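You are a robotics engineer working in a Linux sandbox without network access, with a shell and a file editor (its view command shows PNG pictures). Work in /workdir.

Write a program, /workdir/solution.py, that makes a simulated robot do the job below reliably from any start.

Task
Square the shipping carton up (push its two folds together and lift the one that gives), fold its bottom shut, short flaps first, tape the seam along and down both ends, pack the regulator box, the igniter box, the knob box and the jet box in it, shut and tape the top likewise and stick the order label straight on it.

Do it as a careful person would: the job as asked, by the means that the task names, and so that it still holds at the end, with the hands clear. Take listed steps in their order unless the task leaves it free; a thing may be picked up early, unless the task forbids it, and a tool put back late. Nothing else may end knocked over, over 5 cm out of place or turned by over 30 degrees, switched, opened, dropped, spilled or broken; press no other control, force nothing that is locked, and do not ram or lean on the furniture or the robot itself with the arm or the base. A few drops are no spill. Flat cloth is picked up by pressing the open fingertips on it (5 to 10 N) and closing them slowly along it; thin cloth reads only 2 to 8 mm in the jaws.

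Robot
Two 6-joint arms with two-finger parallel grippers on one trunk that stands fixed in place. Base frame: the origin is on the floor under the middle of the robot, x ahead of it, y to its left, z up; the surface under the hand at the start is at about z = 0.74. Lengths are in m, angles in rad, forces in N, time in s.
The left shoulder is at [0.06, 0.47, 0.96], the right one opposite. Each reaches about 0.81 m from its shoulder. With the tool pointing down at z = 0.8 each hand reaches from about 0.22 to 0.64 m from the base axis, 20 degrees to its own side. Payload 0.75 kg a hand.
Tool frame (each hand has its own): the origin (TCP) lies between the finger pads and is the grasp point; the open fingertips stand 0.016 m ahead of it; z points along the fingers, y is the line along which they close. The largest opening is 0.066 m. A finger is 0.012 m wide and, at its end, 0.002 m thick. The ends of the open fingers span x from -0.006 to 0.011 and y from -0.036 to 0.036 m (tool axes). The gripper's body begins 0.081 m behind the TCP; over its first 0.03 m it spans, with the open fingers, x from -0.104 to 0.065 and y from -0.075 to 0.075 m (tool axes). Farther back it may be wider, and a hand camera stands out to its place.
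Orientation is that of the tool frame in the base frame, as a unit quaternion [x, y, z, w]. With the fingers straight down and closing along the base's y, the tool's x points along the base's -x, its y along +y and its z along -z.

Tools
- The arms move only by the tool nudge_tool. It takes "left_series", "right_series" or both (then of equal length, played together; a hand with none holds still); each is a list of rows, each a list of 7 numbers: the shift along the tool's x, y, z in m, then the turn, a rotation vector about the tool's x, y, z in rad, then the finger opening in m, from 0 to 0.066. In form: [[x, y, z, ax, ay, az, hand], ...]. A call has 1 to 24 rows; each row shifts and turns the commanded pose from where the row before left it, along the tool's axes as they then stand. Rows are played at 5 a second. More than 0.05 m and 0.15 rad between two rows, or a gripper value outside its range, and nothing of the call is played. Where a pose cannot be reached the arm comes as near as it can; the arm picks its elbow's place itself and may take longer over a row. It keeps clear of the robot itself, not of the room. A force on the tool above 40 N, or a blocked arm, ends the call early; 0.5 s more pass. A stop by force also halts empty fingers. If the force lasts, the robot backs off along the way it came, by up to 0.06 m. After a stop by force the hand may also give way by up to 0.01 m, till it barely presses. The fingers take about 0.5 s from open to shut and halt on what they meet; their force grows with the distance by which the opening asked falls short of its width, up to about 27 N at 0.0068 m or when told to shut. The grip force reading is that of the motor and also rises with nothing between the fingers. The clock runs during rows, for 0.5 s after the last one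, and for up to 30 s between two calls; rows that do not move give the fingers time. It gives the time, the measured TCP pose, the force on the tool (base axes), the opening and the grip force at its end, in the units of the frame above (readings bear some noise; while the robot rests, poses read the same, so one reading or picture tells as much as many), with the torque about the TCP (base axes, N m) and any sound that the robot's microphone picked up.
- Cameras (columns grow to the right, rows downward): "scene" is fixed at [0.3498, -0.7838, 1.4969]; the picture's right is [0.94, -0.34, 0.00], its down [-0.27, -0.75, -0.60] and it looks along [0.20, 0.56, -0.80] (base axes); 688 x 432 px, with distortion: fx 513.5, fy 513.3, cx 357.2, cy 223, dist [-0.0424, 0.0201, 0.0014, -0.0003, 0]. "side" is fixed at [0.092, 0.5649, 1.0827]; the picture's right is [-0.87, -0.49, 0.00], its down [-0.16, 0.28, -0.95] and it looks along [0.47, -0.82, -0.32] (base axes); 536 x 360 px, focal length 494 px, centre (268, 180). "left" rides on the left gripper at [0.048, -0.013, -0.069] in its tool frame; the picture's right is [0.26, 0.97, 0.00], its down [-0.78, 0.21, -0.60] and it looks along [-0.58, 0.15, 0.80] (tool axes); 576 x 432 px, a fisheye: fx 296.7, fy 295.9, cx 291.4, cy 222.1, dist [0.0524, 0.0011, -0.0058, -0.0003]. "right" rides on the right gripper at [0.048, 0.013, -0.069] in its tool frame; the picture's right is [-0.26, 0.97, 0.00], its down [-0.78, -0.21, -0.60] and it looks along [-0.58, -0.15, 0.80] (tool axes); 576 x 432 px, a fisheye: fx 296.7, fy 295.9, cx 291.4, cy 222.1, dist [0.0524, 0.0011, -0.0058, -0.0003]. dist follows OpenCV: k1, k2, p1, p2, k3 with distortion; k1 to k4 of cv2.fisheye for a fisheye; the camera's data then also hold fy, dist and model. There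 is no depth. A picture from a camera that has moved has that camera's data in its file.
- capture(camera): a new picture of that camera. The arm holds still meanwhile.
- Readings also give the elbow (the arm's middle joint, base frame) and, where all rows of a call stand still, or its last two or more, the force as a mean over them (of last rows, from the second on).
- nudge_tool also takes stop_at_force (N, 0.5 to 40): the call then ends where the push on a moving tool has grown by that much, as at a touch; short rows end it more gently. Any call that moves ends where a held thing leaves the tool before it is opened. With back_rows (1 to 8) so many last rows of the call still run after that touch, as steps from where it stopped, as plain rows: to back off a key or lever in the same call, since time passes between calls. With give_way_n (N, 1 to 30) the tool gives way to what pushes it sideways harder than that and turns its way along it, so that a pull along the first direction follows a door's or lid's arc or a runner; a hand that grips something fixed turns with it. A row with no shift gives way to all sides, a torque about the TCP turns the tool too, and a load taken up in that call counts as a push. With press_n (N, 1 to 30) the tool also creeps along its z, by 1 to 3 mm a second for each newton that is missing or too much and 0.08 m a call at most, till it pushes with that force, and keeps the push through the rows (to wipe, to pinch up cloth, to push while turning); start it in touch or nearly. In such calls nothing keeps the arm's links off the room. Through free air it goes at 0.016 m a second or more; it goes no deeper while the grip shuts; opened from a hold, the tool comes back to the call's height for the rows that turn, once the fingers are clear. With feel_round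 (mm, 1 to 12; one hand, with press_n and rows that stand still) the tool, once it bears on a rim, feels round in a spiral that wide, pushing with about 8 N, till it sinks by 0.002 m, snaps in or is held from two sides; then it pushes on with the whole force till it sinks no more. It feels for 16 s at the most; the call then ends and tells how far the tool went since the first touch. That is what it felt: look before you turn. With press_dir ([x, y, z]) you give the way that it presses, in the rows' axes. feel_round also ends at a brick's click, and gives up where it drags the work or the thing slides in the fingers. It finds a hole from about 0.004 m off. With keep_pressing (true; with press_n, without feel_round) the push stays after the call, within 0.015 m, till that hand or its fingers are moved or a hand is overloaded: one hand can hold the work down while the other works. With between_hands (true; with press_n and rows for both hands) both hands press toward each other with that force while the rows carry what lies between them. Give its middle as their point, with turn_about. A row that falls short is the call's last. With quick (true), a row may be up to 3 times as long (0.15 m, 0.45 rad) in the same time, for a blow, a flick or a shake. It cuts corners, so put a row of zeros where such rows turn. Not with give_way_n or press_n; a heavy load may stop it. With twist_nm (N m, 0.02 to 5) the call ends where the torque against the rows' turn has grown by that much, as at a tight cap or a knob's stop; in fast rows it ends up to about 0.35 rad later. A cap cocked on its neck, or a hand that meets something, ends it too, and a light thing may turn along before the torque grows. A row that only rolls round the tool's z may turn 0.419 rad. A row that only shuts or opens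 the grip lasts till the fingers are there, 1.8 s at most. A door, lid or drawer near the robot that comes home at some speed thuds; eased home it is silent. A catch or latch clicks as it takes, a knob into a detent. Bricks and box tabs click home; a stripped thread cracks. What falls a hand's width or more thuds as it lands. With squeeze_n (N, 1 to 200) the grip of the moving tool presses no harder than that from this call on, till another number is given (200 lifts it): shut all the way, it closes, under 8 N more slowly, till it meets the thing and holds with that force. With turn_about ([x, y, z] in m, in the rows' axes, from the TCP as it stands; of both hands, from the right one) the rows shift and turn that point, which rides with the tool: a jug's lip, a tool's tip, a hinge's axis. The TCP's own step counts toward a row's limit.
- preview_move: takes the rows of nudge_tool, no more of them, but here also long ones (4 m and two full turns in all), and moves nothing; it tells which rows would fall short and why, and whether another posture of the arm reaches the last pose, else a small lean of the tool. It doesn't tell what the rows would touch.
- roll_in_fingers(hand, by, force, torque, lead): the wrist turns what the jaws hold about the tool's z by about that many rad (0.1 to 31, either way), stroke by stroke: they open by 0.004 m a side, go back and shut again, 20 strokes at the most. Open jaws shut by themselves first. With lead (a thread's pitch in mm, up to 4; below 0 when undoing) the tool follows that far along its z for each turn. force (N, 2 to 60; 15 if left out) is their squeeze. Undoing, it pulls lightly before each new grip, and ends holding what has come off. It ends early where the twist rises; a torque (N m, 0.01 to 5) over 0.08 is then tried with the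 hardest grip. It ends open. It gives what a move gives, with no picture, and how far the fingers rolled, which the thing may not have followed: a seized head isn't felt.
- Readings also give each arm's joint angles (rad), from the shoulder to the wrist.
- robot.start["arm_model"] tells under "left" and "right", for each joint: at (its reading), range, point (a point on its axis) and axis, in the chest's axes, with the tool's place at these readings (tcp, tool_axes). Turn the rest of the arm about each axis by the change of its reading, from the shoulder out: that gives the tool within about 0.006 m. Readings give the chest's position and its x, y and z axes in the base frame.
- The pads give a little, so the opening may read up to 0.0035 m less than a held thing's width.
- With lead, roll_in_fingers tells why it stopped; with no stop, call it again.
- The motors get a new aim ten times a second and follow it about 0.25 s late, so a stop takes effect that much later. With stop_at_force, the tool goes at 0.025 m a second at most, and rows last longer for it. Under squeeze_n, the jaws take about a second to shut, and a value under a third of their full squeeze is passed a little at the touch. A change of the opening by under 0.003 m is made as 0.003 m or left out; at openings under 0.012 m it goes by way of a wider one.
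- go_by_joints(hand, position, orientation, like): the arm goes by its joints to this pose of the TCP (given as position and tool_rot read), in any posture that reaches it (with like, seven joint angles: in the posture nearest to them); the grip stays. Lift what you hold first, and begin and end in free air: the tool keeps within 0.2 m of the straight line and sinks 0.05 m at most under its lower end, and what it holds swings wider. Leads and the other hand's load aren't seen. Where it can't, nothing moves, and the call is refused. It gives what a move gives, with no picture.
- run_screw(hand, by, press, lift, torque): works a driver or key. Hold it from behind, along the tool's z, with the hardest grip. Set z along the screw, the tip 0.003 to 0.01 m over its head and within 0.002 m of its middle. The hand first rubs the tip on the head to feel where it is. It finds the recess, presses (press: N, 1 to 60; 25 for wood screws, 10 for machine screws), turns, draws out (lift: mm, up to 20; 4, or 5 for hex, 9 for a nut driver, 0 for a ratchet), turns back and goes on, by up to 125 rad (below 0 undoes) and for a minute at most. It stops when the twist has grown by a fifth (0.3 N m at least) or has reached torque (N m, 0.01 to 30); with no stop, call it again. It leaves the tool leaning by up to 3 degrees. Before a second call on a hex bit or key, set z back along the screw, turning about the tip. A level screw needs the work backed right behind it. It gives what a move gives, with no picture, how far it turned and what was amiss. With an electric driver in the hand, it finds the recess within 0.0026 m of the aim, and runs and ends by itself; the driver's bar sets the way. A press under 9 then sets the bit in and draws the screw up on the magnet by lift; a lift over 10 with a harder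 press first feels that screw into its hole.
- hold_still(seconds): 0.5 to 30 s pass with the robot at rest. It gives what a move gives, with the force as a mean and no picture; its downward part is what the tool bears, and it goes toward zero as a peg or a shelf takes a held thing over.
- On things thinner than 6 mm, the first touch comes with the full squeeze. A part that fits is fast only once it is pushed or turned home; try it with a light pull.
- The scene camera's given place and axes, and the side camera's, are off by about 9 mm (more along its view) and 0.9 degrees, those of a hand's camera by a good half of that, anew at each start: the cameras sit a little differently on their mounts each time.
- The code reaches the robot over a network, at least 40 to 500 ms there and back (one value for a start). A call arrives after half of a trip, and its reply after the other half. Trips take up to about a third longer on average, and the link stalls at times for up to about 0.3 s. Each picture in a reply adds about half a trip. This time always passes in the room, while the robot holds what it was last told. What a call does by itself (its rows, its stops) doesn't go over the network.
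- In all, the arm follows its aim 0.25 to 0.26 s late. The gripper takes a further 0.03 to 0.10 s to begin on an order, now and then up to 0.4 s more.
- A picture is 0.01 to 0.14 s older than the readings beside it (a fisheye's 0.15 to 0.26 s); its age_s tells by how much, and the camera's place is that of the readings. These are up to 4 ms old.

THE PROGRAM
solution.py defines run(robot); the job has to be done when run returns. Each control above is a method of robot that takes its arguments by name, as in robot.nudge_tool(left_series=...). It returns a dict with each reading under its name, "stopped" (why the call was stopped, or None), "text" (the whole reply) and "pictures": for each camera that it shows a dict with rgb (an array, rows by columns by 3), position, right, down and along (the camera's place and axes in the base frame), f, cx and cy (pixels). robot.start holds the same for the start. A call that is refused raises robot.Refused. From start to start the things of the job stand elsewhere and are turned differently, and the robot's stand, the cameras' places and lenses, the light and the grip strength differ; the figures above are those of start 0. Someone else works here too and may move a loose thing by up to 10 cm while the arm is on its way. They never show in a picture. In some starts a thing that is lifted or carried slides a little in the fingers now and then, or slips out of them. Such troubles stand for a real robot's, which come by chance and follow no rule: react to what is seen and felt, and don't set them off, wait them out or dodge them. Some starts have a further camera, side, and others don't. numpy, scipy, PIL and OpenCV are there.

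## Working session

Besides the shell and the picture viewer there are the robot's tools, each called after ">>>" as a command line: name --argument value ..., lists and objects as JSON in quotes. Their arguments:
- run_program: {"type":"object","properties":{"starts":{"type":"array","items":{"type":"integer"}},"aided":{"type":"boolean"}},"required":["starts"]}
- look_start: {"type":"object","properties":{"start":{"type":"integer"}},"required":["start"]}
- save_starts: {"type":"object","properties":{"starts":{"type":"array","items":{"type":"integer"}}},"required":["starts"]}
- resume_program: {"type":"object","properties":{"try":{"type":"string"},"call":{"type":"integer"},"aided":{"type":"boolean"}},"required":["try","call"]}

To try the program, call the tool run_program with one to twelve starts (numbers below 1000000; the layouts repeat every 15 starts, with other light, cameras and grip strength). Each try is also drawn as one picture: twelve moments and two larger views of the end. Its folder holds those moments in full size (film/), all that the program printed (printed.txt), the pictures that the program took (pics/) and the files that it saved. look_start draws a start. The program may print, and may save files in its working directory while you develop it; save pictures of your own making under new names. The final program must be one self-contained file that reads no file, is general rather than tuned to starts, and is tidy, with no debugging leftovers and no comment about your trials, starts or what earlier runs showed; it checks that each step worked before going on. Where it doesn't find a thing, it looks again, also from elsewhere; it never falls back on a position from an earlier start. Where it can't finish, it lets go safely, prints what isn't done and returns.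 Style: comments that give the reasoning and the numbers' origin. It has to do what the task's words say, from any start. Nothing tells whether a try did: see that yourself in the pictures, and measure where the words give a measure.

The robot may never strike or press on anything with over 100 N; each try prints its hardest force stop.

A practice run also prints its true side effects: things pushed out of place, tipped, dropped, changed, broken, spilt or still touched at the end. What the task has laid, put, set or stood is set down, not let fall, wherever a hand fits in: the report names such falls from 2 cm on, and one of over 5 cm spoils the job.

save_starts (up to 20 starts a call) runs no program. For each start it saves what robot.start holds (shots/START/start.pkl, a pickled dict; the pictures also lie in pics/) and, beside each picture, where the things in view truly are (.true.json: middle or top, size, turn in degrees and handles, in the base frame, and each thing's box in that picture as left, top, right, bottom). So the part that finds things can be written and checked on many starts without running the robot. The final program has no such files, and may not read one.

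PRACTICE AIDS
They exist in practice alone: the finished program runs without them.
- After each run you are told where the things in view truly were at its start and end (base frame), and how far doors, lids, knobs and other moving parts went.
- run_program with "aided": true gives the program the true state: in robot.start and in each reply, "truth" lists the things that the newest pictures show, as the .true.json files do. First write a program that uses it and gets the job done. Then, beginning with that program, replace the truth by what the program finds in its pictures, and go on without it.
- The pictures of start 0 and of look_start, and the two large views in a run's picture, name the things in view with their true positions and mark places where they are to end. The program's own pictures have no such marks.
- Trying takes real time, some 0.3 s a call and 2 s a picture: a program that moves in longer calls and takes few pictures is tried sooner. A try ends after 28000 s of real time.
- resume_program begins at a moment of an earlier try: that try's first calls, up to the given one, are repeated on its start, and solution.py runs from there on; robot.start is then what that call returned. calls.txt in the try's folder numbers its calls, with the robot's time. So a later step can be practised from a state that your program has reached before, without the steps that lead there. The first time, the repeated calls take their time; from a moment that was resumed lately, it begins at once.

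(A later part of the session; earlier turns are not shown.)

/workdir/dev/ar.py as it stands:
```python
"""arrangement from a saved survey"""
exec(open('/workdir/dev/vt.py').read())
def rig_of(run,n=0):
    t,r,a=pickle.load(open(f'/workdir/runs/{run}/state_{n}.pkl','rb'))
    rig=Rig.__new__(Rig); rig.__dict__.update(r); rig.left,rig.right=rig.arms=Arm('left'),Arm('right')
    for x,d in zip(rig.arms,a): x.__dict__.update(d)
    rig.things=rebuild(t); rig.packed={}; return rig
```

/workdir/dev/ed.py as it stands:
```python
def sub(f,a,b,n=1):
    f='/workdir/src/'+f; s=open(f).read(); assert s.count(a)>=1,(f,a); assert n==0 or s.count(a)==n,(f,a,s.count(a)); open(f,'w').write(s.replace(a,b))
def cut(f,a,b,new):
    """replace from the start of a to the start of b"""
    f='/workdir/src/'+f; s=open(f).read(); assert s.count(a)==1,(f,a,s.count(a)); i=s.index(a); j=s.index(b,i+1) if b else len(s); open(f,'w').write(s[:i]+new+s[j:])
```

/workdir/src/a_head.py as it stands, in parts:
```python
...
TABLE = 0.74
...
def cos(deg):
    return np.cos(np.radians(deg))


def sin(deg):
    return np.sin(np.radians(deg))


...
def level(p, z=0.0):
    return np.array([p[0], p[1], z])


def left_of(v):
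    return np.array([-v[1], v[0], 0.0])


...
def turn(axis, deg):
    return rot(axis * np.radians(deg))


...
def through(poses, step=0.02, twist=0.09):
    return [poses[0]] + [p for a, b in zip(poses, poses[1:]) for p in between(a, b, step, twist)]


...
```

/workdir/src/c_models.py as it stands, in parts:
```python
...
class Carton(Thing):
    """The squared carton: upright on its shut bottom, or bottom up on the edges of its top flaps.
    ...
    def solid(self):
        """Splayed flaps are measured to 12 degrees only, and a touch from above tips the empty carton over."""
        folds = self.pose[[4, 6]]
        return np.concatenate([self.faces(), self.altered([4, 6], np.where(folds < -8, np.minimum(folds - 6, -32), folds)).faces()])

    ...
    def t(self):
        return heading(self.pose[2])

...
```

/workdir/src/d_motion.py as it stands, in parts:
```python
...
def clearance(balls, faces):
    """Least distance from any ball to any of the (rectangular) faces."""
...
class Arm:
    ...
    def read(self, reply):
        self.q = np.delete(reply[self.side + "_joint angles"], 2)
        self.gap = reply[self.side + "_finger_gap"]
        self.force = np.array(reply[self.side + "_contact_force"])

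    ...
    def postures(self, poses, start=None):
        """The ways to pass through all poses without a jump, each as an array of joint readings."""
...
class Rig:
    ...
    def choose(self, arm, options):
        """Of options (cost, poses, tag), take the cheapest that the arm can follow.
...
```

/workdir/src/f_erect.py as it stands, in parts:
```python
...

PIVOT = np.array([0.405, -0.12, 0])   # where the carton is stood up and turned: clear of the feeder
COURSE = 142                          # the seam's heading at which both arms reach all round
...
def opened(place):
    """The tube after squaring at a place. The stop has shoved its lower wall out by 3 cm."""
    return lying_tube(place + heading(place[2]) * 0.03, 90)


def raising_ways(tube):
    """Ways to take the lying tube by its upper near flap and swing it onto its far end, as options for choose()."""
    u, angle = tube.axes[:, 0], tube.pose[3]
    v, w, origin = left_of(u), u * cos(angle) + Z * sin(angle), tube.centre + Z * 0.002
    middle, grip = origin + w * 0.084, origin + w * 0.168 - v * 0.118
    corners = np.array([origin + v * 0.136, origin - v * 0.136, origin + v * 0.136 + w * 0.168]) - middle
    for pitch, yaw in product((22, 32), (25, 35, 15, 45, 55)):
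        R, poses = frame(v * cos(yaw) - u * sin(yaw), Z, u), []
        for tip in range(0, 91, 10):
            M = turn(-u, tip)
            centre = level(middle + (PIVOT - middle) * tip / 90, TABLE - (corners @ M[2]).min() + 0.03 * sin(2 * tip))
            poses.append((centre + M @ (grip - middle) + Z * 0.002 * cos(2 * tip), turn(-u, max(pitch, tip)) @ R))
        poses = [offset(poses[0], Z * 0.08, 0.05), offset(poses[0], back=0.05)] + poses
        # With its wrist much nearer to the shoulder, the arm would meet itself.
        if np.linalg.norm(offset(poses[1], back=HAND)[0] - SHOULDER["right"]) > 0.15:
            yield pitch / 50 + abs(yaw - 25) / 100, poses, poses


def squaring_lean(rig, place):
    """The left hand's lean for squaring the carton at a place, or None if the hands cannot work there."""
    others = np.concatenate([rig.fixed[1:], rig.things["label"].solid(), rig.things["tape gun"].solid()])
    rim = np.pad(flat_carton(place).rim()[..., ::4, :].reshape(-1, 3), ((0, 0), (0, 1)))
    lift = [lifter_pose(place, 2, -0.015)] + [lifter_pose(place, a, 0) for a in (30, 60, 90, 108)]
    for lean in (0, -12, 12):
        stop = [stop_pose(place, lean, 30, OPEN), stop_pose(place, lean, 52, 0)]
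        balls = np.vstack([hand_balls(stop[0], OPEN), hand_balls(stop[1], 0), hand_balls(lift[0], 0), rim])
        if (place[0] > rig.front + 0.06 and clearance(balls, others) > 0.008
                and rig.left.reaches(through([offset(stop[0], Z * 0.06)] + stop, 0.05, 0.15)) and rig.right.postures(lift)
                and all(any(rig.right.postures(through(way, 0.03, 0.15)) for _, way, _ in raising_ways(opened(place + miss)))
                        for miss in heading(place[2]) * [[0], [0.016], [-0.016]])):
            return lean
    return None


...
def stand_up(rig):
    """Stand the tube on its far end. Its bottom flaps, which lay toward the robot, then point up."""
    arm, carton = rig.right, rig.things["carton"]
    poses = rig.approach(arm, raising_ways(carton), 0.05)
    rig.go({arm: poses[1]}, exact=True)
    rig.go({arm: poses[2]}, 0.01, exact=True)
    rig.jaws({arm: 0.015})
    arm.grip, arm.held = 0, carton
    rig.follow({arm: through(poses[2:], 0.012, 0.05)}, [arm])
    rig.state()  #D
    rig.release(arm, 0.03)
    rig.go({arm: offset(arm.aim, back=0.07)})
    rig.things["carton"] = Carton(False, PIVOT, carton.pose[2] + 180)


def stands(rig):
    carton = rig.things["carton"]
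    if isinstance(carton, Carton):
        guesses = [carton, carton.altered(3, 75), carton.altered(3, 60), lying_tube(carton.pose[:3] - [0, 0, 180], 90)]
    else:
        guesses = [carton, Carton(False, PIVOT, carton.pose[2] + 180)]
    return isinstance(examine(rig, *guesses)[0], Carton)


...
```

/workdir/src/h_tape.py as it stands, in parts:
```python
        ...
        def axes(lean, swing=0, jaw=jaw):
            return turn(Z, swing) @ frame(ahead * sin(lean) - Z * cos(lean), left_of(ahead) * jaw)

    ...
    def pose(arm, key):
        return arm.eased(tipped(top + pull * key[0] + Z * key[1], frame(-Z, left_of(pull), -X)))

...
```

```bash
cd /workdir; cat > dev/sw.py <<'E'
exec(open('/workdir/dev/ar.py').read())
np.set_printoptions(precision=3,suppress=True,linewidth=200)
import itertools
runs=sorted(glob.glob('runs/109*/state_2.pkl')+glob.glob('runs/103*/state_2.pkl')+glob.glob('runs/100*/state_2.pkl'))
P0=PIVOT.copy(); seen=set()
def swept(tube,spot):
    u, angle = tube.axes[:, 0], tube.pose[3]
    v, w, origin = left_of(u), u * cos(angle) + Z * sin(angle), tube.centre + Z * 0.002
    middle = origin + w * 0.084
    corners = np.array([origin + v * 0.136, origin - v * 0.136, origin + v * 0.136 + w * 0.168]) - middle
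    rim=tube.rim().reshape(-1,3)-middle; out=[]
    for tip in range(0, 91, 10):
        M = turn(-u, tip)
        centre = level(middle + (spot - middle) * tip / 90, TABLE - (corners @ M[2]).min() + 0.03 * sin(2 * tip))
        out.append(np.pad(centre+rim@M.T,((0,0),(0,1))))
    return out
for f in runs:
    run=f.split('/')[1]; lay=int(run.split('start')[1])%15
    if lay in seen: continue
    seen.add(lay)
    rig=rig_of(run,2); tube=rig.things['carton']; s=f"{run:12} L{lay:2} {tube.pose}"
    others=np.concatenate([t.solid() for k,t in rig.things.items() if k!='carton'])
    for y in (-0.12,-0.15,-0.18,-0.21):
        PIVOT[:]=P0; PIVOT[1]=y
        c=min(clearance(b,others) for b in swept(tube,PIVOT))
        ways=[round(c_,2) for c_,w,_ in raising_ways(tube) if any(len(ch) and np.abs(ch[:,4]).min()>0.2 for ch in rig.right.postures(through(w,0.03,0.15)))]
        s+=f" | {y} c={c*1000:3.0f} n={len(ways)} {min(ways,default=-1)}"
    print(s)
E
python3 dev/sw.py
```

```text
100_start1   L 1 [  0.416  -0.076 -75.895  92.237] | -0.12 c= 64 n=4 0.64 | -0.15 c= 64 n=4 0.64 | -0.18 c= 64 n=4 0.64 | -0.21 c= 44 n=4 0.64
100_start10  L10 [  0.447  -0.169 -93.164  92.824] | -0.12 c=146 n=1 0.94 | -0.15 c=146 n=1 0.94 | -0.18 c=141 n=1 0.94 | -0.21 c=111 n=1 0.94
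100_start11  L11 [  0.436  -0.219 -83.712  92.835] | -0.12 c=  6 n=2 0.74 | -0.15 c= 14 n=2 0.74 | -0.18 c= 33 n=2 0.74 | -0.21 c= 55 n=2 0.74
100_start12  L12 [  0.407  -0.134 -77.506  92.941] | -0.12 c= 52 n=4 0.64 | -0.15 c= 58 n=4 0.64 | -0.18 c= 58 n=4 0.64 | -0.21 c= 58 n=4 0.64
100_start13  L13 [  0.461  -0.209 -76.407  92.378] | -0.12 c=  6 n=5 0.64 | -0.15 c= 13 n=5 0.64 | -0.18 c= 30 n=5 0.64 | -0.21 c= 41 n=5 0.64
100_start2   L 2 [  0.459  -0.169 -84.018  93.147] | -0.12 c= 21 n=4 0.64 | -0.15 c= 43 n=4 0.64 | -0.18 c= 58 n=4 0.64 | -0.21 c= 58 n=4 0.64
100_start3   L 3 [  0.462  -0.166 -77.253  93.337] | -0.12 c= 61 n=4 0.64 | -0.15 c= 83 n=5 0.64 | -0.18 c= 93 n=5 0.64 | -0.21 c= 93 n=5 0.64
100_start5   L 5 [  0.458  -0.206 -75.365  93.053] | -0.12 c= 23 n=5 0.64 | -0.15 c= 41 n=5 0.64 | -0.18 c= 62 n=5 0.64 | -0.21 c= 76 n=5 0.64
100_start6   L 6 [  0.442  -0.15  -66.132  93.442] | -0.12 c= 50 n=6 0.54 | -0.15 c= 50 n=6 0.54 | -0.18 c= 50 n=8 0.44 | -0.21 c= 50 n=8 0.44
100_start9   L 9 [  0.456  -0.156 -82.717  93.014] | -0.12 c= 63 n=4 0.64 | -0.15 c= 86 n=4 0.64 | -0.18 c= 90 n=4 0.64 | -0.21 c= 90 n=4 0.64
103_start15  L 0 [  0.432  -0.22  -75.806  93.211] | -0.12 c=  3 n=3 0.74 | -0.15 c= 18 n=3 0.74 | -0.18 c= 40 n=3 0.74 | -0.21 c= 64 n=3 0.74
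103_start19  L 4 [  0.499  -0.178 -90.171  92.972] | -0.12 c= 94 n=4 0.64 | -0.15 c=115 n=4 0.64 | -0.18 c=130 n=4 0.64 | -0.21 c=130 n=4 0.64
103_start22  L 7 [  0.435  -0.114 -90.068  92.289] | -0.12 c=121 n=1 0.94 | -0.15 c=121 n=1 0.94 | -0.18 c=121 n=1 0.94 | -0.21 c=103 n=1 0.94
103_start23  L 8 [  0.452  -0.194 -84.567  92.454] | -0.12 c= 66 n=4 0.64 | -0.15 c= 91 n=4 0.64 | -0.18 c=117 n=4 0.64 | -0.21 c=131 n=4 0.64
109_start29  L14 [  0.425  -0.132 -85.372  92.877] | -0.12 c= 68 n=2 0.74 | -0.15 c= 75 n=2 0.74 | -0.18 c= 75 n=2 0.74 | -0.21 c= 75 n=2 0.74
```

```bash
cd /workdir; python3 - <<'E'
exec(open('/workdir/dev/ed.py').read())
f='f_erect.py'
sub(f,'''def raising_ways(tube):
    """Ways to take the lying tube by its upper near flap and swing it onto its far end, as options for choose()."""
''','''def raising_spot(rig):
    """Where the tube is stood up. Its far corner sweeps 0.14 m to the left of that and has to miss the feeder."""
    return np.array([PIVOT[0], min(PIVOT[1], rig.things["label"].solid()[..., 1].min() - 0.18), 0])


def raising_ways(rig, tube):
    """Ways to take the lying tube by its upper near flap and swing it onto its far end, as options for choose()."""
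''')
sub(f,"middle, grip = origin + w * 0.084, origin + w * 0.168 - v * 0.118","middle, grip, spot = origin + w * 0.084, origin + w * 0.168 - v * 0.118, raising_spot(rig)")
sub(f,"middle + (PIVOT - middle) * tip / 90","middle + (spot - middle) * tip / 90")
sub(f,"for _, way, _ in raising_ways(opened(place + miss)))","for _, way, _ in raising_ways(rig, opened(place + miss)))")
sub(f,"raising_ways(carton), 0.05)","raising_ways(rig, carton), 0.05)")
sub(f,'''Carton(False, PIVOT, carton.pose[2] + 180)


def stands''','''Carton(False, raising_spot(rig), carton.pose[2] + 180)


def stands''')
sub(f,"guesses = [carton, Carton(False, PIVOT, carton.pose[2] + 180)]","guesses = [carton, Carton(False, raising_spot(rig), carton.pose[2] + 180)]")
sub(f,"# where the carton is stood up and turned: clear of the feeder","# where the carton is turned: clear of the feeder and the robot")
E
cat src/i_boxes.py
```

```text
# ---------------------------------------------------------------- the boxes

# Two stacks on the seam's line, clear of the left short flap's swing (which comes within 0.04 of the middle).
# For each box: its place along the seam, the box below, and whether it lies across the seam.
PACKING = {"regulator box": (-0.065, None, 0), "igniter box": (-0.066, "regulator box", 0),
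           "knob box": (0.014, None, 0), "jet box": (0.008, "knob box", 1)}


def box_grip(box, course, tilt, slide=0.0):
    """A grip on a box's upper 20 mm, as a tool pose in the box's own axes. The hand leans by 'tilt' toward its bulky side."""
    a = heading(course)
    point = Z * max(box.size[2] - 0.02, 0.01) + a * slide
    return tipped(point, frame(-Z * cos(tilt) - a * sin(tilt), left_of(a), a))


def breadth(box, closing):
    """How far apart the fingers, 12 mm wide, meet a box when they shut along a direction in its axes."""
    side = np.abs(closing[:2]).argmax()
    return (box.size[side] + 0.012 * abs(closing[1 - side])) / abs(closing[side])


def box_grips(box, skews=(0,)):
    """All grips that the jaws are wide enough for, the plainest first."""
    grips = [(abs(tilt) / 60 + abs(slide) * 20 + abs(skew) / 10, box_grip(box, 90 * quarter + skew, tilt, slide))
             for quarter, skew, tilt, slide in product(range(4), skews, (0, 15, -15, 30, -30, 45, -45, -53), (0, 0.022, -0.022))
             if abs(slide) < box.size[quarter % 2] / 2 - 0.015]
    return [grip for _, grip in sorted(grips, key=lambda g: g[0]) if breadth(box, grip[1][:, 1]) < 0.061]


def holding(grip, pose, z=TABLE):
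    """The hand's pose while it holds a box at a pose."""
    return level(pose, z) + turn(Z, pose[2]) @ grip[0], turn(Z, pose[2]) @ grip[1]


def way_to(grip, pose):
    """The hand's way down to a box on the table. It runs along the fingers, and so also under the label."""
    end = holding(grip, pose)
    return [offset(end, Z * 0.015, 0.085), offset(end, Z * 0.015), end]


def usable(arm, way, faces, least=0.008):
    """Whether the open hand can follow a way, with its wrist bent forward, and keeps clear of some faces."""
    return arm.reaches(through(way, 0.03)) and min(clearance(hand_balls(pose, OPEN), faces) for pose in through(way, 0.025)) > least


def surroundings(rig, *skip):
    """Faces of all but the table top and the things to skip."""
    return rig.faces(*skip)[1:]


def packing_ways(rig, box, carton):
    """Grips for packing a box, each with the hand's way down into the carton, the roomiest first.
    The jaws shut across the seam, for the hand is narrow enough only that way."""
    along, below, across = PACKING[box.name]
    z = TABLE + 2 * CARD + ({**rig.things, **rig.packed}[below].size[2] if below else 0)
    found = []
    for half_turn, lean in product((0, 180), range(5, 41, 5)):
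        grip = box_grip(box, 90 * across, lean * cos(half_turn))
        end = holding(grip, [*carton.at(along)[:2], carton.pose[2] + half_turn - 90 * across], z)
        way = [offset(end, level(-0.35 * along * carton.t, 0.955 - z)), offset(end, Z * 0.03), end]
        if rig.left.reaches(way):
            room = min(clearance(hand_balls(pose, OPEN)[:len(BODY)], carton.faces()) for pose in through(way))
            found.append((room, grip, way))
    found.sort(key=lambda entry: -entry[0])
    return [(grip, way) for room, grip, way in found if room > min(0.01, found[0][0] - 0.001)]


def slide_in_hand(rig, arm, grip):
    """How far the held box lies from where the grip should have it, along the pads; None if it does not show there."""
    shot, axes = rig.look(arm), arm.pose[1] @ grip[1].T
    box, middle, along = copy.copy(arm.held), arm.pose[0] - axes @ grip[0], unit(left_of(arm.pose[1][:, 1]))
    box.z, slides = middle[2], np.arange(-0.024, 0.025, 0.002)
    pairs = [shot.straddle(box, 0.003, np.append((middle + along * slide)[:2], bearing(axes[:, 0]))) for slide in slides]
    scores = np.array([shot.contrast(box, points[None])[0] for points in pairs]) - 5 * np.abs(slides)
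    log("   in hand", box.name, round(slides[scores.argmax()] * 1000), scores.max().round(2))  #D
    return along * slides[scores.argmax()] if scores.max() > 0.12 else None


def take_box(rig, arm, box, grip):
    rig.approach(arm, [(0, way_to(grip, box.pose), None)], OPEN)
    confirm(rig, arm, box)
    # The widest box leaves 5 mm on each side. A finger that lands on its top would tip it over as the jaws shut.
    for aside in (0, 0.004, -0.004):
        way = [offset(pose, pose[1][:, 1] * aside) for pose in way_to(grip, box.pose)]
        rig.go({arm: offset(way[1], back=0.018)}, exact=True)
        rig.follow({arm: through([arm.aim] + way[1:], 0.006)})
        if arm.pose[0][2] < way[2][0][2] + 0.008:
            break
        rig.shift({arm: Z * 0.02})
    else:
        raise Trouble(f"the fingers do not get round the {box.name}")
    closing, ends = grip[1][:, 1], (box.size[0] - box.size[1]) / 2
    rig.grasp(arm, box, box.size[np.abs(closing).argmax()] - 0.006, breadth(box, closing) + 0.004,
              [[*(grip[1].T @ ([x, 0, box.size[2] / 2] - grip[0])), 0.033] for x in (-ends, ends)])
    slide = slide_in_hand(rig, arm, grip)
    if slide is None or np.linalg.norm(slide) > 0.011:
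        raise Trouble(f"the {box.name} sits askew in the fingers")
    rig.follow({arm: through(way[::-1], 0.012)})


def put_box(rig, arm, grip, way):
    """Set the held box down at the end of a way, allowing for how it has slid in the fingers, and withdraw."""
    rig.approach(arm, [(0, way, None)], 0)
    rig.go({arm: way[0]}, exact=True)
    slide = slide_in_hand(rig, arm, grip)
    if slide is not None and np.linalg.norm(slide) > 0.005:   # Less is within the error of the measurement.
        way = way[:1] + [offset(pose, -slide) for pose in way[1:]]
    rig.go({arm: way[1]}, 0.012, exact=True)
    rig.go({arm: offset(way[2], -Z * 0.002)}, 0.004, [arm])
    rig.state(arm.held.name)  #D
    rig.release(arm, arm.gap + 0.016)
    rig.follow({arm: through(way[::-1], 0.012)})


def bring_box(rig, arm, box, grip, way):
    """Take a box to the end of a way. If that fails with the box in hand, it is put back where it lay."""
    rig.rest(rig.other(arm))
    take_box(rig, arm, box, grip)
    try:
        put_box(rig, arm, grip, way)
    finally:
        if arm.held:
            put_box(rig, arm, grip, way_to(grip, box.pose))


def packable(rig, box, pose, ways, faces, least=0.005):
    """Of the packing ways, one whose grip the left hand can take on a box at a pose: that pose
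    (a box looks alike from several sides), the grip and the way. None if there is none."""
    for (grip, way), spin in product(ways, range(0, 360, box.symmetry)):
        if usable(rig.left, way_to(grip, pose + [0, 0, spin]), faces, least):
            return pose + [0, 0, spin], grip, way
    return None


def new_place(rig, arm, box, near, good):
    """A move (arm, box, grip, pose) to the free spot nearest to 'near' that is good(pose), or None."""
    faces = surroundings(rig, box)
    # The balls are larger than the fingers, so a box that is hemmed in may still be taken where they just touch.
    # At the end of its reach the hand has to lean straight away from its shoulder, however the box is turned.
    for least, skews in product((0.005, 0.001, -0.003), ((0,), (15, -15, 30, -30))):
        grips = [grip for grip in box_grips(box, skews) if usable(arm, way_to(grip, box.pose), faces, least)]
        if grips:
            break
    spots = np.array(list(product(np.arange(rig.front + 0.03, 0.63, 0.015), np.arange(-0.03, rig.edge - 0.02, 0.015), range(0, 180, 30))))
    for pose in sorted(spots, key=lambda p: np.linalg.norm(p[:2] - near[:2])) if grips else ():
        foot = box.rim(pose)[0, :, ::3].reshape(-1, 3)
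        if (foot[:, 0].min() > rig.front + 0.005 and foot[:, 1].max() < rig.edge - 0.005
                and clearance(np.pad(foot + Z * 0.01, ((0, 0), (0, 1))), faces) > 0.016 and good(pose)):
            for grip, spin in product(grips, range(0, 360, box.symmetry)):
                if usable(arm, way_to(grip, pose + [0, 0, spin]), faces):
                    return arm, box, grip, pose + [0, 0, spin]
    return None


def move_box(rig, arm, box, grip, pose):
    log("park", box.name, arm.side, box.pose, "->", pose)  #D
    bring_box(rig, arm, box, grip, way_to(grip, pose))
    box.pose = pose
    confirm(rig, arm, box)


def loose_boxes(rig):
    return [rig.things[name] for name in PACKING if name in rig.things]


def review_boxes(rig):
    """Bring the boxes on the table up to date. One that has slipped may lie on another side, if that fits much better."""
    middle = np.mean([box.centre for box in loose_boxes(rig)], axis=0)
    shots = [rig.view(rig.left, middle + [-0.06, 0.05, 0.33], middle)]
    for box in loose_boxes(rig):
        was = box.pose.copy()
        if locate(shots, box) and np.linalg.norm((box.pose - was)[:2]) < 0.006 and refine(shots, box)[0] > 0.7:
            continue
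        guesses, views = [Box(box.name, up) for up in range(3)], list(shots)
        for eye in ([-0.16, -0.02, 0.26], [-0.02, 0.16, 0.26], [0, 0, 0.4]):
            views.append(rig.view(rig.left, box.centre + eye, box.centre))
            merits = [merit(find(views, guess, BOX_ZONE)) * (1.2 if guess.size == box.size else 1) for guess in guesses]
            log("   sides", box.name, np.round(merits))  #D
            if max(merits):
                rig.things[box.name] = guesses[np.argmax(merits)]
                break
        else:
            raise Trouble(f"the {box.name} is not to be seen")


def arrangement(rig, boxes, carton, keep_out):
    """Moves after which the boxes lie clear of some balls and can be packed in their order.
    Where the table is crowded, the nearest spots may lead to a dead end; then others are drawn by lot."""
    ways = {box: packing_ways(rig, box, carton) for box in boxes}
    start, lots = [box.pose for box in boxes], np.random.default_rng(0)

    def ready(box, pose, margin):
        if clearance(keep_out, box.faces(pose)) < margin:
            return False
        faces = np.concatenate([surroundings(rig, rig.things["carton"], *boxes[:boxes.index(box) + 1]), carton.solid()])
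        return all(packable(rig, box, pose + [0, 0, miss * margin], ways[box], faces, 0.005 + margin) for miss in (0, -600, 600))

    def moves(waiting, near):
        for box in waiting:
            yield new_place(rig, rig.left, box, near(box), lambda pose: ready(box, pose, 0.005))
        for box in waiting:   # What the left hand cannot get at, the right one passes over.
            faces = surroundings(rig, box)
            if not any(usable(rig.left, way_to(grip, box.pose), faces, 0.005) for grip in box_grips(box)):
                yield new_place(rig, rig.right, box, box.pose, lambda pose: usable(rig.left, way_to(box_grip(box, 0, 15), pose), faces, 0.015))
        for box in boxes:   # A box that is well placed may still be in another's way.
            if box not in waiting:
                yield new_place(rig, rig.left, box, near(box), lambda pose: np.linalg.norm((pose - box.pose)[:2]) > 0.06 and ready(box, pose, 0.005))

    for attempt in range(12):
        plan = []
        for _ in range(8):
            waiting = [box for box in (lots.permutation(boxes) if attempt else boxes) if not ready(box, box.pose, 0)]
            move = waiting and next(filter(None, moves(waiting, lambda box: box.pose[:2] + lots.normal(0, 0.1 * (attempt > 0), 2))), None)
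            if not move:
                break
            plan.append(move)
            move[1].pose = move[3]
        for box, pose in zip(boxes, start):
            box.pose = pose
        log("arrangement", attempt, len(plan), len(waiting))  #D
        if not waiting:
            return plan
    raise Trouble("the boxes cannot be laid ready")


def clearing_moves(rig):
    """Moves for the boxes that lie where the carton or the hands will go."""
    place = squaring_place(rig)
    lean = squaring_lean(rig, place)
    rims = [flat_carton(pose).rim()[..., ::2, :] for pose in np.linspace(rig.things["carton"].pose, place, 4)]
    keep_out = np.vstack([[[*level(centre, TABLE + 0.02), 0.165] for centre in (PIVOT, packing_spot(rig))],
                          np.pad(np.reshape(rims, (-1, 3)), ((0, 0), (0, 1)), constant_values=0.015),
                          hand_balls(stop_pose(place, lean, 30, OPEN), OPEN) + [0, 0, 0, 0.012],
                          hand_balls(stop_pose(place, lean, 52, 0), 0) + [0, 0, 0, 0.012]])
    carton = Carton(True, packing_spot(rig), COURSE, 90, (-22, 0, -22, 0))
    return arrangement(rig, loose_boxes(rig), carton, keep_out)


def make_room(rig):
    for move in clearing_moves(rig):
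        move_box(rig, *move)


def has_room(rig):
    review_boxes(rig)
    return not clearing_moves(rig)


def pack(rig, name):
    box, carton = rig.things[name], rig.things["carton"]
    for move in arrangement(rig, loose_boxes(rig), carton, np.zeros((1, 4))):
        move_box(rig, *move)
    ways, faces = packing_ways(rig, box, carton), surroundings(rig, box)
    how = next(filter(None, (packable(rig, box, box.pose, ways, faces, least) for least in (0.015, 0.008, 0.002))), None)
    if not how:
        raise Trouble(f"the {name} cannot be packed from where it lies")
    box.pose, grip, way = how
    bring_box(rig, rig.left, box, grip, way)


def packed(rig, name):
    """Whether the box's colour shows inside the carton. Its label may take up half of its top."""
    box, (carton, _) = rig.things[name], examine(rig, rig.things["carton"])
    shot = rig.view(rig.left, carton.at(0.04, 0.01, 0.2), carton.centre)
    inside = grid(np.arange(-0.11, 0.11, 0.002), np.arange(-0.075, 0.075, 0.002), 0) @ carton.axes.T + carton.centre
    area = (sample(shot.colour(box.colour), shot.pixels(inside)) > 0.5).sum() * 0.002**2
    log("packed", name, round(area / (box.size[0] * box.size[1]), 2))  #D
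    if area > 0.2 * box.size[0] * box.size[1]:
        rig.packed[name] = rig.things.pop(name)
    else:
        review_boxes(rig)
    return name in rig.packed
```

```bash
cd /workdir; RUN=109_start30 dev/lg . 170 | awk '/STEP 13/{f=1} f' | grep -v -E "^travel|^shot" | head -150
```

```text
STEP 13 pack the jet box
arrangement 0 0 0
1211 r [0.36 -0.498 1.193] miss [-1 -2 -2] [1 0 0] F [1 0 -3] g 65.8
1216 l [0.42 0.225 0.86] miss [-2 -2 -2] [-1 1 0] F [0 -2 2] g 66.0
 locate jet box [0.4 22] [0.396 0.227 87.722] moved [0 0 0]
MISHAP the jet box is not where it was
jaws [('l', 66.0)]
jaws [('r', 65.8)]
1221 l [0.421 0.226 0.868] miss [1 0 -2] [0 0 0] F [-1 1 -2] g 66.0
1223 l [0.435 0.226 0.926] miss [1 1 0] [1 0 0] F [-1 0 -3] g 66.0
1225 l [0.435 0.227 1.029] miss [0 0 -1] [0 0 0] F [-8 4 -5] g 66.0
1226 r [0.361 -0.499 1.205] miss [2 -1 -2] [0 1 0] F [-3 0 -5] g 65.8
1228 r [0.333 -0.498 1.256] miss [1 1 1] [0 0 1] F [-3 1 -7] g 65.8
1229 r [0.333 -0.498 1.257] miss [0 0 0] [0 0 0] F [-2 1 -3] g 65.8
 ~ 1234 short burner tube [0 60 0] -1
1236 l [0.37 0.502 1.199] miss [1 5 -2] [0 0 0] F [4 0 5] g 66.0
1237 r [0.359 -0.495 1.196] miss [-2 0 2] [0 0 0] F [2 -2 4] g 65.8
1240 l [0.317 0.139 1.023] miss [0 -2 -3] [1 0 0] F [-1 0 2] g 66.0
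1245 r [0.319 -0.22 1.021] miss [0 -1 -4] [-1 0 0] F [0 -1 3] g 65.8
 locate carton [0.79 252] [0.383 -0.039 138.471 92.291 -24.66 1.974 -24.725 2.57] moved [0.46 -0.258 -0.087]
 scores [186]
 flaps [92 -25 2 -25 2]
 >> truth [0.442, 0.033, 0.792] -41.0 90 bbf=90 btf=-25 ftf=-25 lbf=90 lw=88 rw=88
1249 l [0.35 0.023 0.994] miss [1 0 1] [0 0 0] F [-7 10 -2] g 66.0
packed jet box 0.0
1253 l [0.366 0.259 0.992] miss [0 0 -1] [-1 0 0] F [6 -4 1] g 66.0
 locate jet box [0.93 40] [0.396 0.227 88.976] moved [1.516 -0.532 0.778]
AGAIN pack the jet box
arrangement 0 0 0
1257 r [0.359 -0.5 1.196] miss [-3 -4 1] [1 0 0] F [2 -1 -1] g 65.8
1262 l [0.422 0.226 0.862] miss [0 -1 0] [0 0 0] F [-6 3 1] g 66.0
 locate jet box [0.38 22] [0.396 0.227 89.021] moved [0 0 0]
MISHAP the jet box is not where it was
jaws [('l', 66.0)]
jaws [('r', 65.8)]
1267 l [0.423 0.226 0.874] miss [0 0 1] [0 0 0] F [-1 0 -5] g 66.0
1269 l [0.437 0.227 0.931] miss [1 1 -1] [0 0 0] F [0 1 -4] g 66.0
1271 l [0.438 0.227 1.03] miss [1 0 0] [0 0 0] F [-8 6 -4] g 66.0
1272 r [0.36 -0.501 1.207] miss [3 -1 -3] [0 0 0] F [-3 0 -4] g 65.8
1274 r [0.331 -0.498 1.257] miss [-1 2 0] [0 0 0] F [-3 2 -6] g 65.8
1275 r [0.33 -0.498 1.257] miss [0 0 0] [0 0 0] F [-3 1 -5] g 65.8
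1282 l [0.369 0.499 1.2] miss [0 3 -1] [-1 0 0] F [4 1 4] g 66.0
1283 r [0.361 -0.496 1.195] miss [0 0 0] [0 0 0] F [0 0 3] g 65.8
1287 l [0.316 0.142 1.021] miss [-1 0 -5] [1 0 -1] F [-1 2 1] g 66.0
1291 r [0.32 -0.22 1.023] miss [1 -1 -3] [-1 0 0] F [0 -1 2] g 65.8
 locate carton [0.78 244] [0.383 -0.039 138.547 92.366 -24.524 2.155 -24.767 2.509] moved [-0.051 -0.199 0.095]
 scores [177]
 flaps [92 -25 2 -25 3]
 >> truth [0.442, 0.033, 0.792] -41.0 90 bbf=90 btf=-25 ftf=-25 lbf=90 lw=88 rw=88
1295 l [0.35 0.021 0.996] miss [1 -2 4] [0 -1 0] F [-7 9 -4] g 66.0
packed jet box 0.0
1299 l [0.366 0.259 0.992] miss [0 -1 -1] [-1 0 0] F [6 -4 2] g 66.0
 locate jet box [0.98 42] [0.396 0.227 88.58] moved [1.458 -0.324 0.774]
AGAIN pack the jet box
arrangement 0 0 0
1304 r [0.36 -0.499 1.193] miss [-1 -3 -1] [1 0 0] F [1 1 -4] g 65.8
1309 l [0.423 0.228 0.862] miss [1 2 -1] [0 0 0] F [-5 2 1] g 66.0
 locate jet box [0.4 23] [0.396 0.227 88.636] moved [0 0 0]
1312 l [0.402 0.227 0.798] miss [-1 0 0] [0 0 0] F [2 0 3] g 66.0
1314 l [0.398 0.228 0.765] miss [-1 0 -1] [0 0 0] F [0 0 1] g 66.0
jaws [('l', 48.9)]
 in hand jet box 4 0.48
 ~ 1320 jet box [16 -3 0] 0
1320 l [0.419 0.227 0.854] miss [-1 0 -8] [0 -1 0] F [3 -1 0] g 0.0 stopped in row 11 (left hand): the held thing left the tool; the commanded pose is now the
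stopped in row 11 (left hand): the held thing left the tool; the commanded pose is now the measured one [array([0.52, 0.55, 1.48, 0.12, 1.34, -2.71])]
MISHAP stopped in row 11 (left hand): the held thing left the tool; the commanded pose is now the measured one
jaws [('l', 19.9)]
jaws [('r', 65.8)]
1323 l [0.42 0.228 0.863] miss [1 1 -1] [0 0 0] F [-1 0 -4] g 19.9
1325 l [0.433 0.228 0.922] miss [0 1 0] [0 0 0] F [0 1 -4] g 19.9
1327 l [0.433 0.229 1.028] miss [0 1 -2] [0 0 0] F [-8 4 -3] g 19.9
1328 r [0.362 -0.498 1.204] miss [3 2 -3] [0 1 0] F [-3 1 -6] g 65.8
1330 r [0.334 -0.498 1.255] miss [0 1 0] [0 0 0] F [-3 1 -5] g 65.8
1331 r [0.334 -0.498 1.255] miss [0 0 0] [0 0 0] F [-2 1 -5] g 65.8
1338 l [0.368 0.501 1.201] miss [-1 5 0] [-1 0 0] F [4 0 4] g 19.9
1340 r [0.358 -0.495 1.196] miss [-3 1 1] [0 0 0] F [3 -1 4] g 65.8
1343 l [0.319 0.14 1.022] miss [2 -1 -4] [1 -1 0] F [1 -1 2] g 66.0
1348 r [0.321 -0.22 1.022] miss [2 0 -3] [-1 0 0] F [0 1 2] g 65.8
 locate carton [0.79 245] [0.383 -0.039 138.431 92.333 -24.61 1.596 -24.808 2.678] moved [0.129 -0.113 -0.129]
 scores [178]
 flaps [92 -25 2 -25 3]
 >> truth [0.442, 0.033, 0.792] -41.0 90 bbf=90 btf=-25 ftf=-25 lbf=90 lw=88 rw=88
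1352 l [0.349 0.022 0.993] miss [0 -1 0] [0 0 0] F [-7 10 -4] g 66.0
packed jet box 0.0
1356 l [0.365 0.26 0.992] miss [-1 1 -1] [0 1 0] F [6 -5 1] g 66.0
 locate jet box [0.98 41] [0.412 0.224 88.506] moved [17.513 -3.476 0.187]
1359 l [0.309 0.199 0.937] miss [1 0 0] [0 0 0] F [1 -1 2] g 66.0
 sides jet box [0 27 89]
AGAIN pack the jet box
arrangement 0 0 0
1364 r [0.36 -0.499 1.193] miss [-1 -3 -2] [1 0 0] F [1 1 -3] g 65.8
1369 l [0.438 0.223 0.862] miss [0 -1 0] [0 0 0] F [-8 3 -1] g 66.0
 locate jet box [0.4 23] [0.412 0.225 88.722] moved [0 0 0]
1372 l [0.421 0.223 0.798] miss [1 0 0] [0 0 0] F [0 0 3] g 66.0
1374 l [0.414 0.223 0.766] miss [-2 -1 0] [0 0 0] F [1 -1 2] g 66.0
jaws [('l', 48.9)]
 in hand jet box 2 0.38
 ~ 1380 jet box [4 1 0] 0
1380 l [0.424 0.225 0.809] miss [-13 2 -54] [0 0 0] F [3 -1 0] g 0.0 stopped in row 6 (left hand): the held thing left the tool; the commanded pose is now the
stopped in row 6 (left hand): the held thing left the tool; the commanded pose is now the measured one [array([0.52, 0.65, 1.48, 0.13, 1.25, -2.73])]
MISHAP stopped in row 6 (left hand): the held thing left the tool; the commanded pose is now the measured one
jaws [('l', 19.9)]
jaws [('r', 65.8)]
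1384 l [0.425 0.225 0.82] miss [1 0 0] [0 0 0] F [-2 0 -4] g 19.9
1386 l [0.437 0.226 0.878] miss [0 2 0] [0 0 0] F [-1 1 -4] g 19.9
1388 l [0.438 0.226 1.03] miss [1 0 0] [0 0 0] F [-8 4 -4] g 19.9
1389 r [0.362 -0.499 1.203] miss [3 1 -4] [0 1 0] F [-3 1 -6] g 65.8
1391 r [0.329 -0.498 1.256] miss [-3 1 2] [0 -1 1] F [0 1 -4] g 65.8
1392 r [0.329 -0.498 1.257] miss [0 -1 1] [0 0 0] F [1 0 -4] g 65.8
1399 l [0.37 0.5 1.199] miss [1 3 -2] [0 0 0] F [4 1 5] g 19.9
1400 r [0.363 -0.497 1.192] miss [2 -1 -3] [0 0 0] F [-1 -2 3] g 65.8
1404 l [0.318 0.138 1.023] miss [0 -3 -3] [1 0 0] F [0 1 2] g 65.7
1408 r [0.319 -0.221 1.022] miss [0 -1 -4] [-1 0 0] F [-1 0 2] g 65.8
 locate carton [0.8 252] [0.383 -0.038 138.512 92.43 -24.836 1.926 -24.445 2.461] moved [-0.33 0.175 0.103]
 scores [189]
 flaps [92 -25 2 -24 2]
 >> truth [0.442, 0.033, 0.792] -41.0 90 bbf=90 btf=-25 ftf=-25 lbf=90 lw=88 rw=88
1412 l [0.35 0.024 0.993] miss [1 1 1] [0 0 0] F [-8 10 -3] g 65.7
packed jet box 0.0
1416 l [0.383 0.255 0.991] miss [1 -1 -1] [-1 0 0] F [7 -4 1] g 65.7
 locate jet box [0.98 41] [0.416 0.224 87.734] moved [5.574 -0.033 0.52]
AGAIN pack the jet box
arrangement 0 0 0
1420 r [0.361 -0.499 1.194] miss [0 -3 -1] [1 0 0] F [2 0 -3] g 65.8
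1425 l [0.444 0.224 0.864] miss [1 0 1] [0 0 0] F [-7 4 0] g 65.7
 locate jet box [0.36 21] [0.416 0.224 87.908] moved [0 0 0]
MISHAP the jet box is not where it was
jaws [('l', 65.7)]
jaws [('r', 65.8)]
1430 l [0.444 0.223 0.872] miss [0 0 -1] [0 0 0] F [0 -2 -3] g 65.7
1432 l [0.457 0.225 0.932] miss [0 2 2] [0 0 0] F [-2 0 -4] g 65.7
1434 l [0.458 0.224 1.028] miss [1 -1 -2] [0 0 0] F [-10 4 -4] g 65.7
1435 r [0.361 -0.501 1.206] miss [1 -2 -2] [0 0 0] F [-3 1 -5] g 65.8
1437 r [0.329 -0.499 1.258] miss [-2 2 2] [0 0 1] F [0 1 -4] g 65.8
1438 r [0.329 -0.5 1.259] miss [0 -1 1] [0 0 0] F [1 0 -4] g 65.8
1445 l [0.37 0.5 1.199] miss [1 3 -2] [0 0 0] F [4 -1 2] g 65.7
1446 r [0.361 -0.497 1.194] miss [0 -1 -1] [0 0 -1] F [3 -2 5] g 65.8
1450 l [0.317 0.141 1.022] miss [0 0 -4] [1 0 0] F [1 -1 3] g 65.7
1454 r [0.32 -0.22 1.024] miss [1 0 -2] [-1 0 0] F [0 0 4] g 65.8
 locate carton [0.79 246] [0.383 -0.038 138.434 92.428 -24.684 2.062 -24.602 2.348] moved [-0.046 0.113 -0.077]
 scores [179]
 flaps [92 -25 2 -25 2]
 >> truth [0.442, 0.033, 0.792] -41.0 90 bbf=90 btf=-25 ftf=-25 lbf=90 lw=88 rw=88
1459 l [0.349 0.022 0.994] miss [1 -1 1] [0 -1 0] F [-6 11 -4] g 65.7
packed jet box 0.0
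1462 l [0.386 0.257 0.992] miss [0 0 -1] [-1 1 0] F [7 -3 1] g 65.7
 locate jet box [0.98 39] [0.416 0.224 88.115] moved [1.432 -0.349 0.85]
AGAIN pack the jet box
TROUBLE it did not work in 5 attempts
jaws [('l', 65.7)]
```

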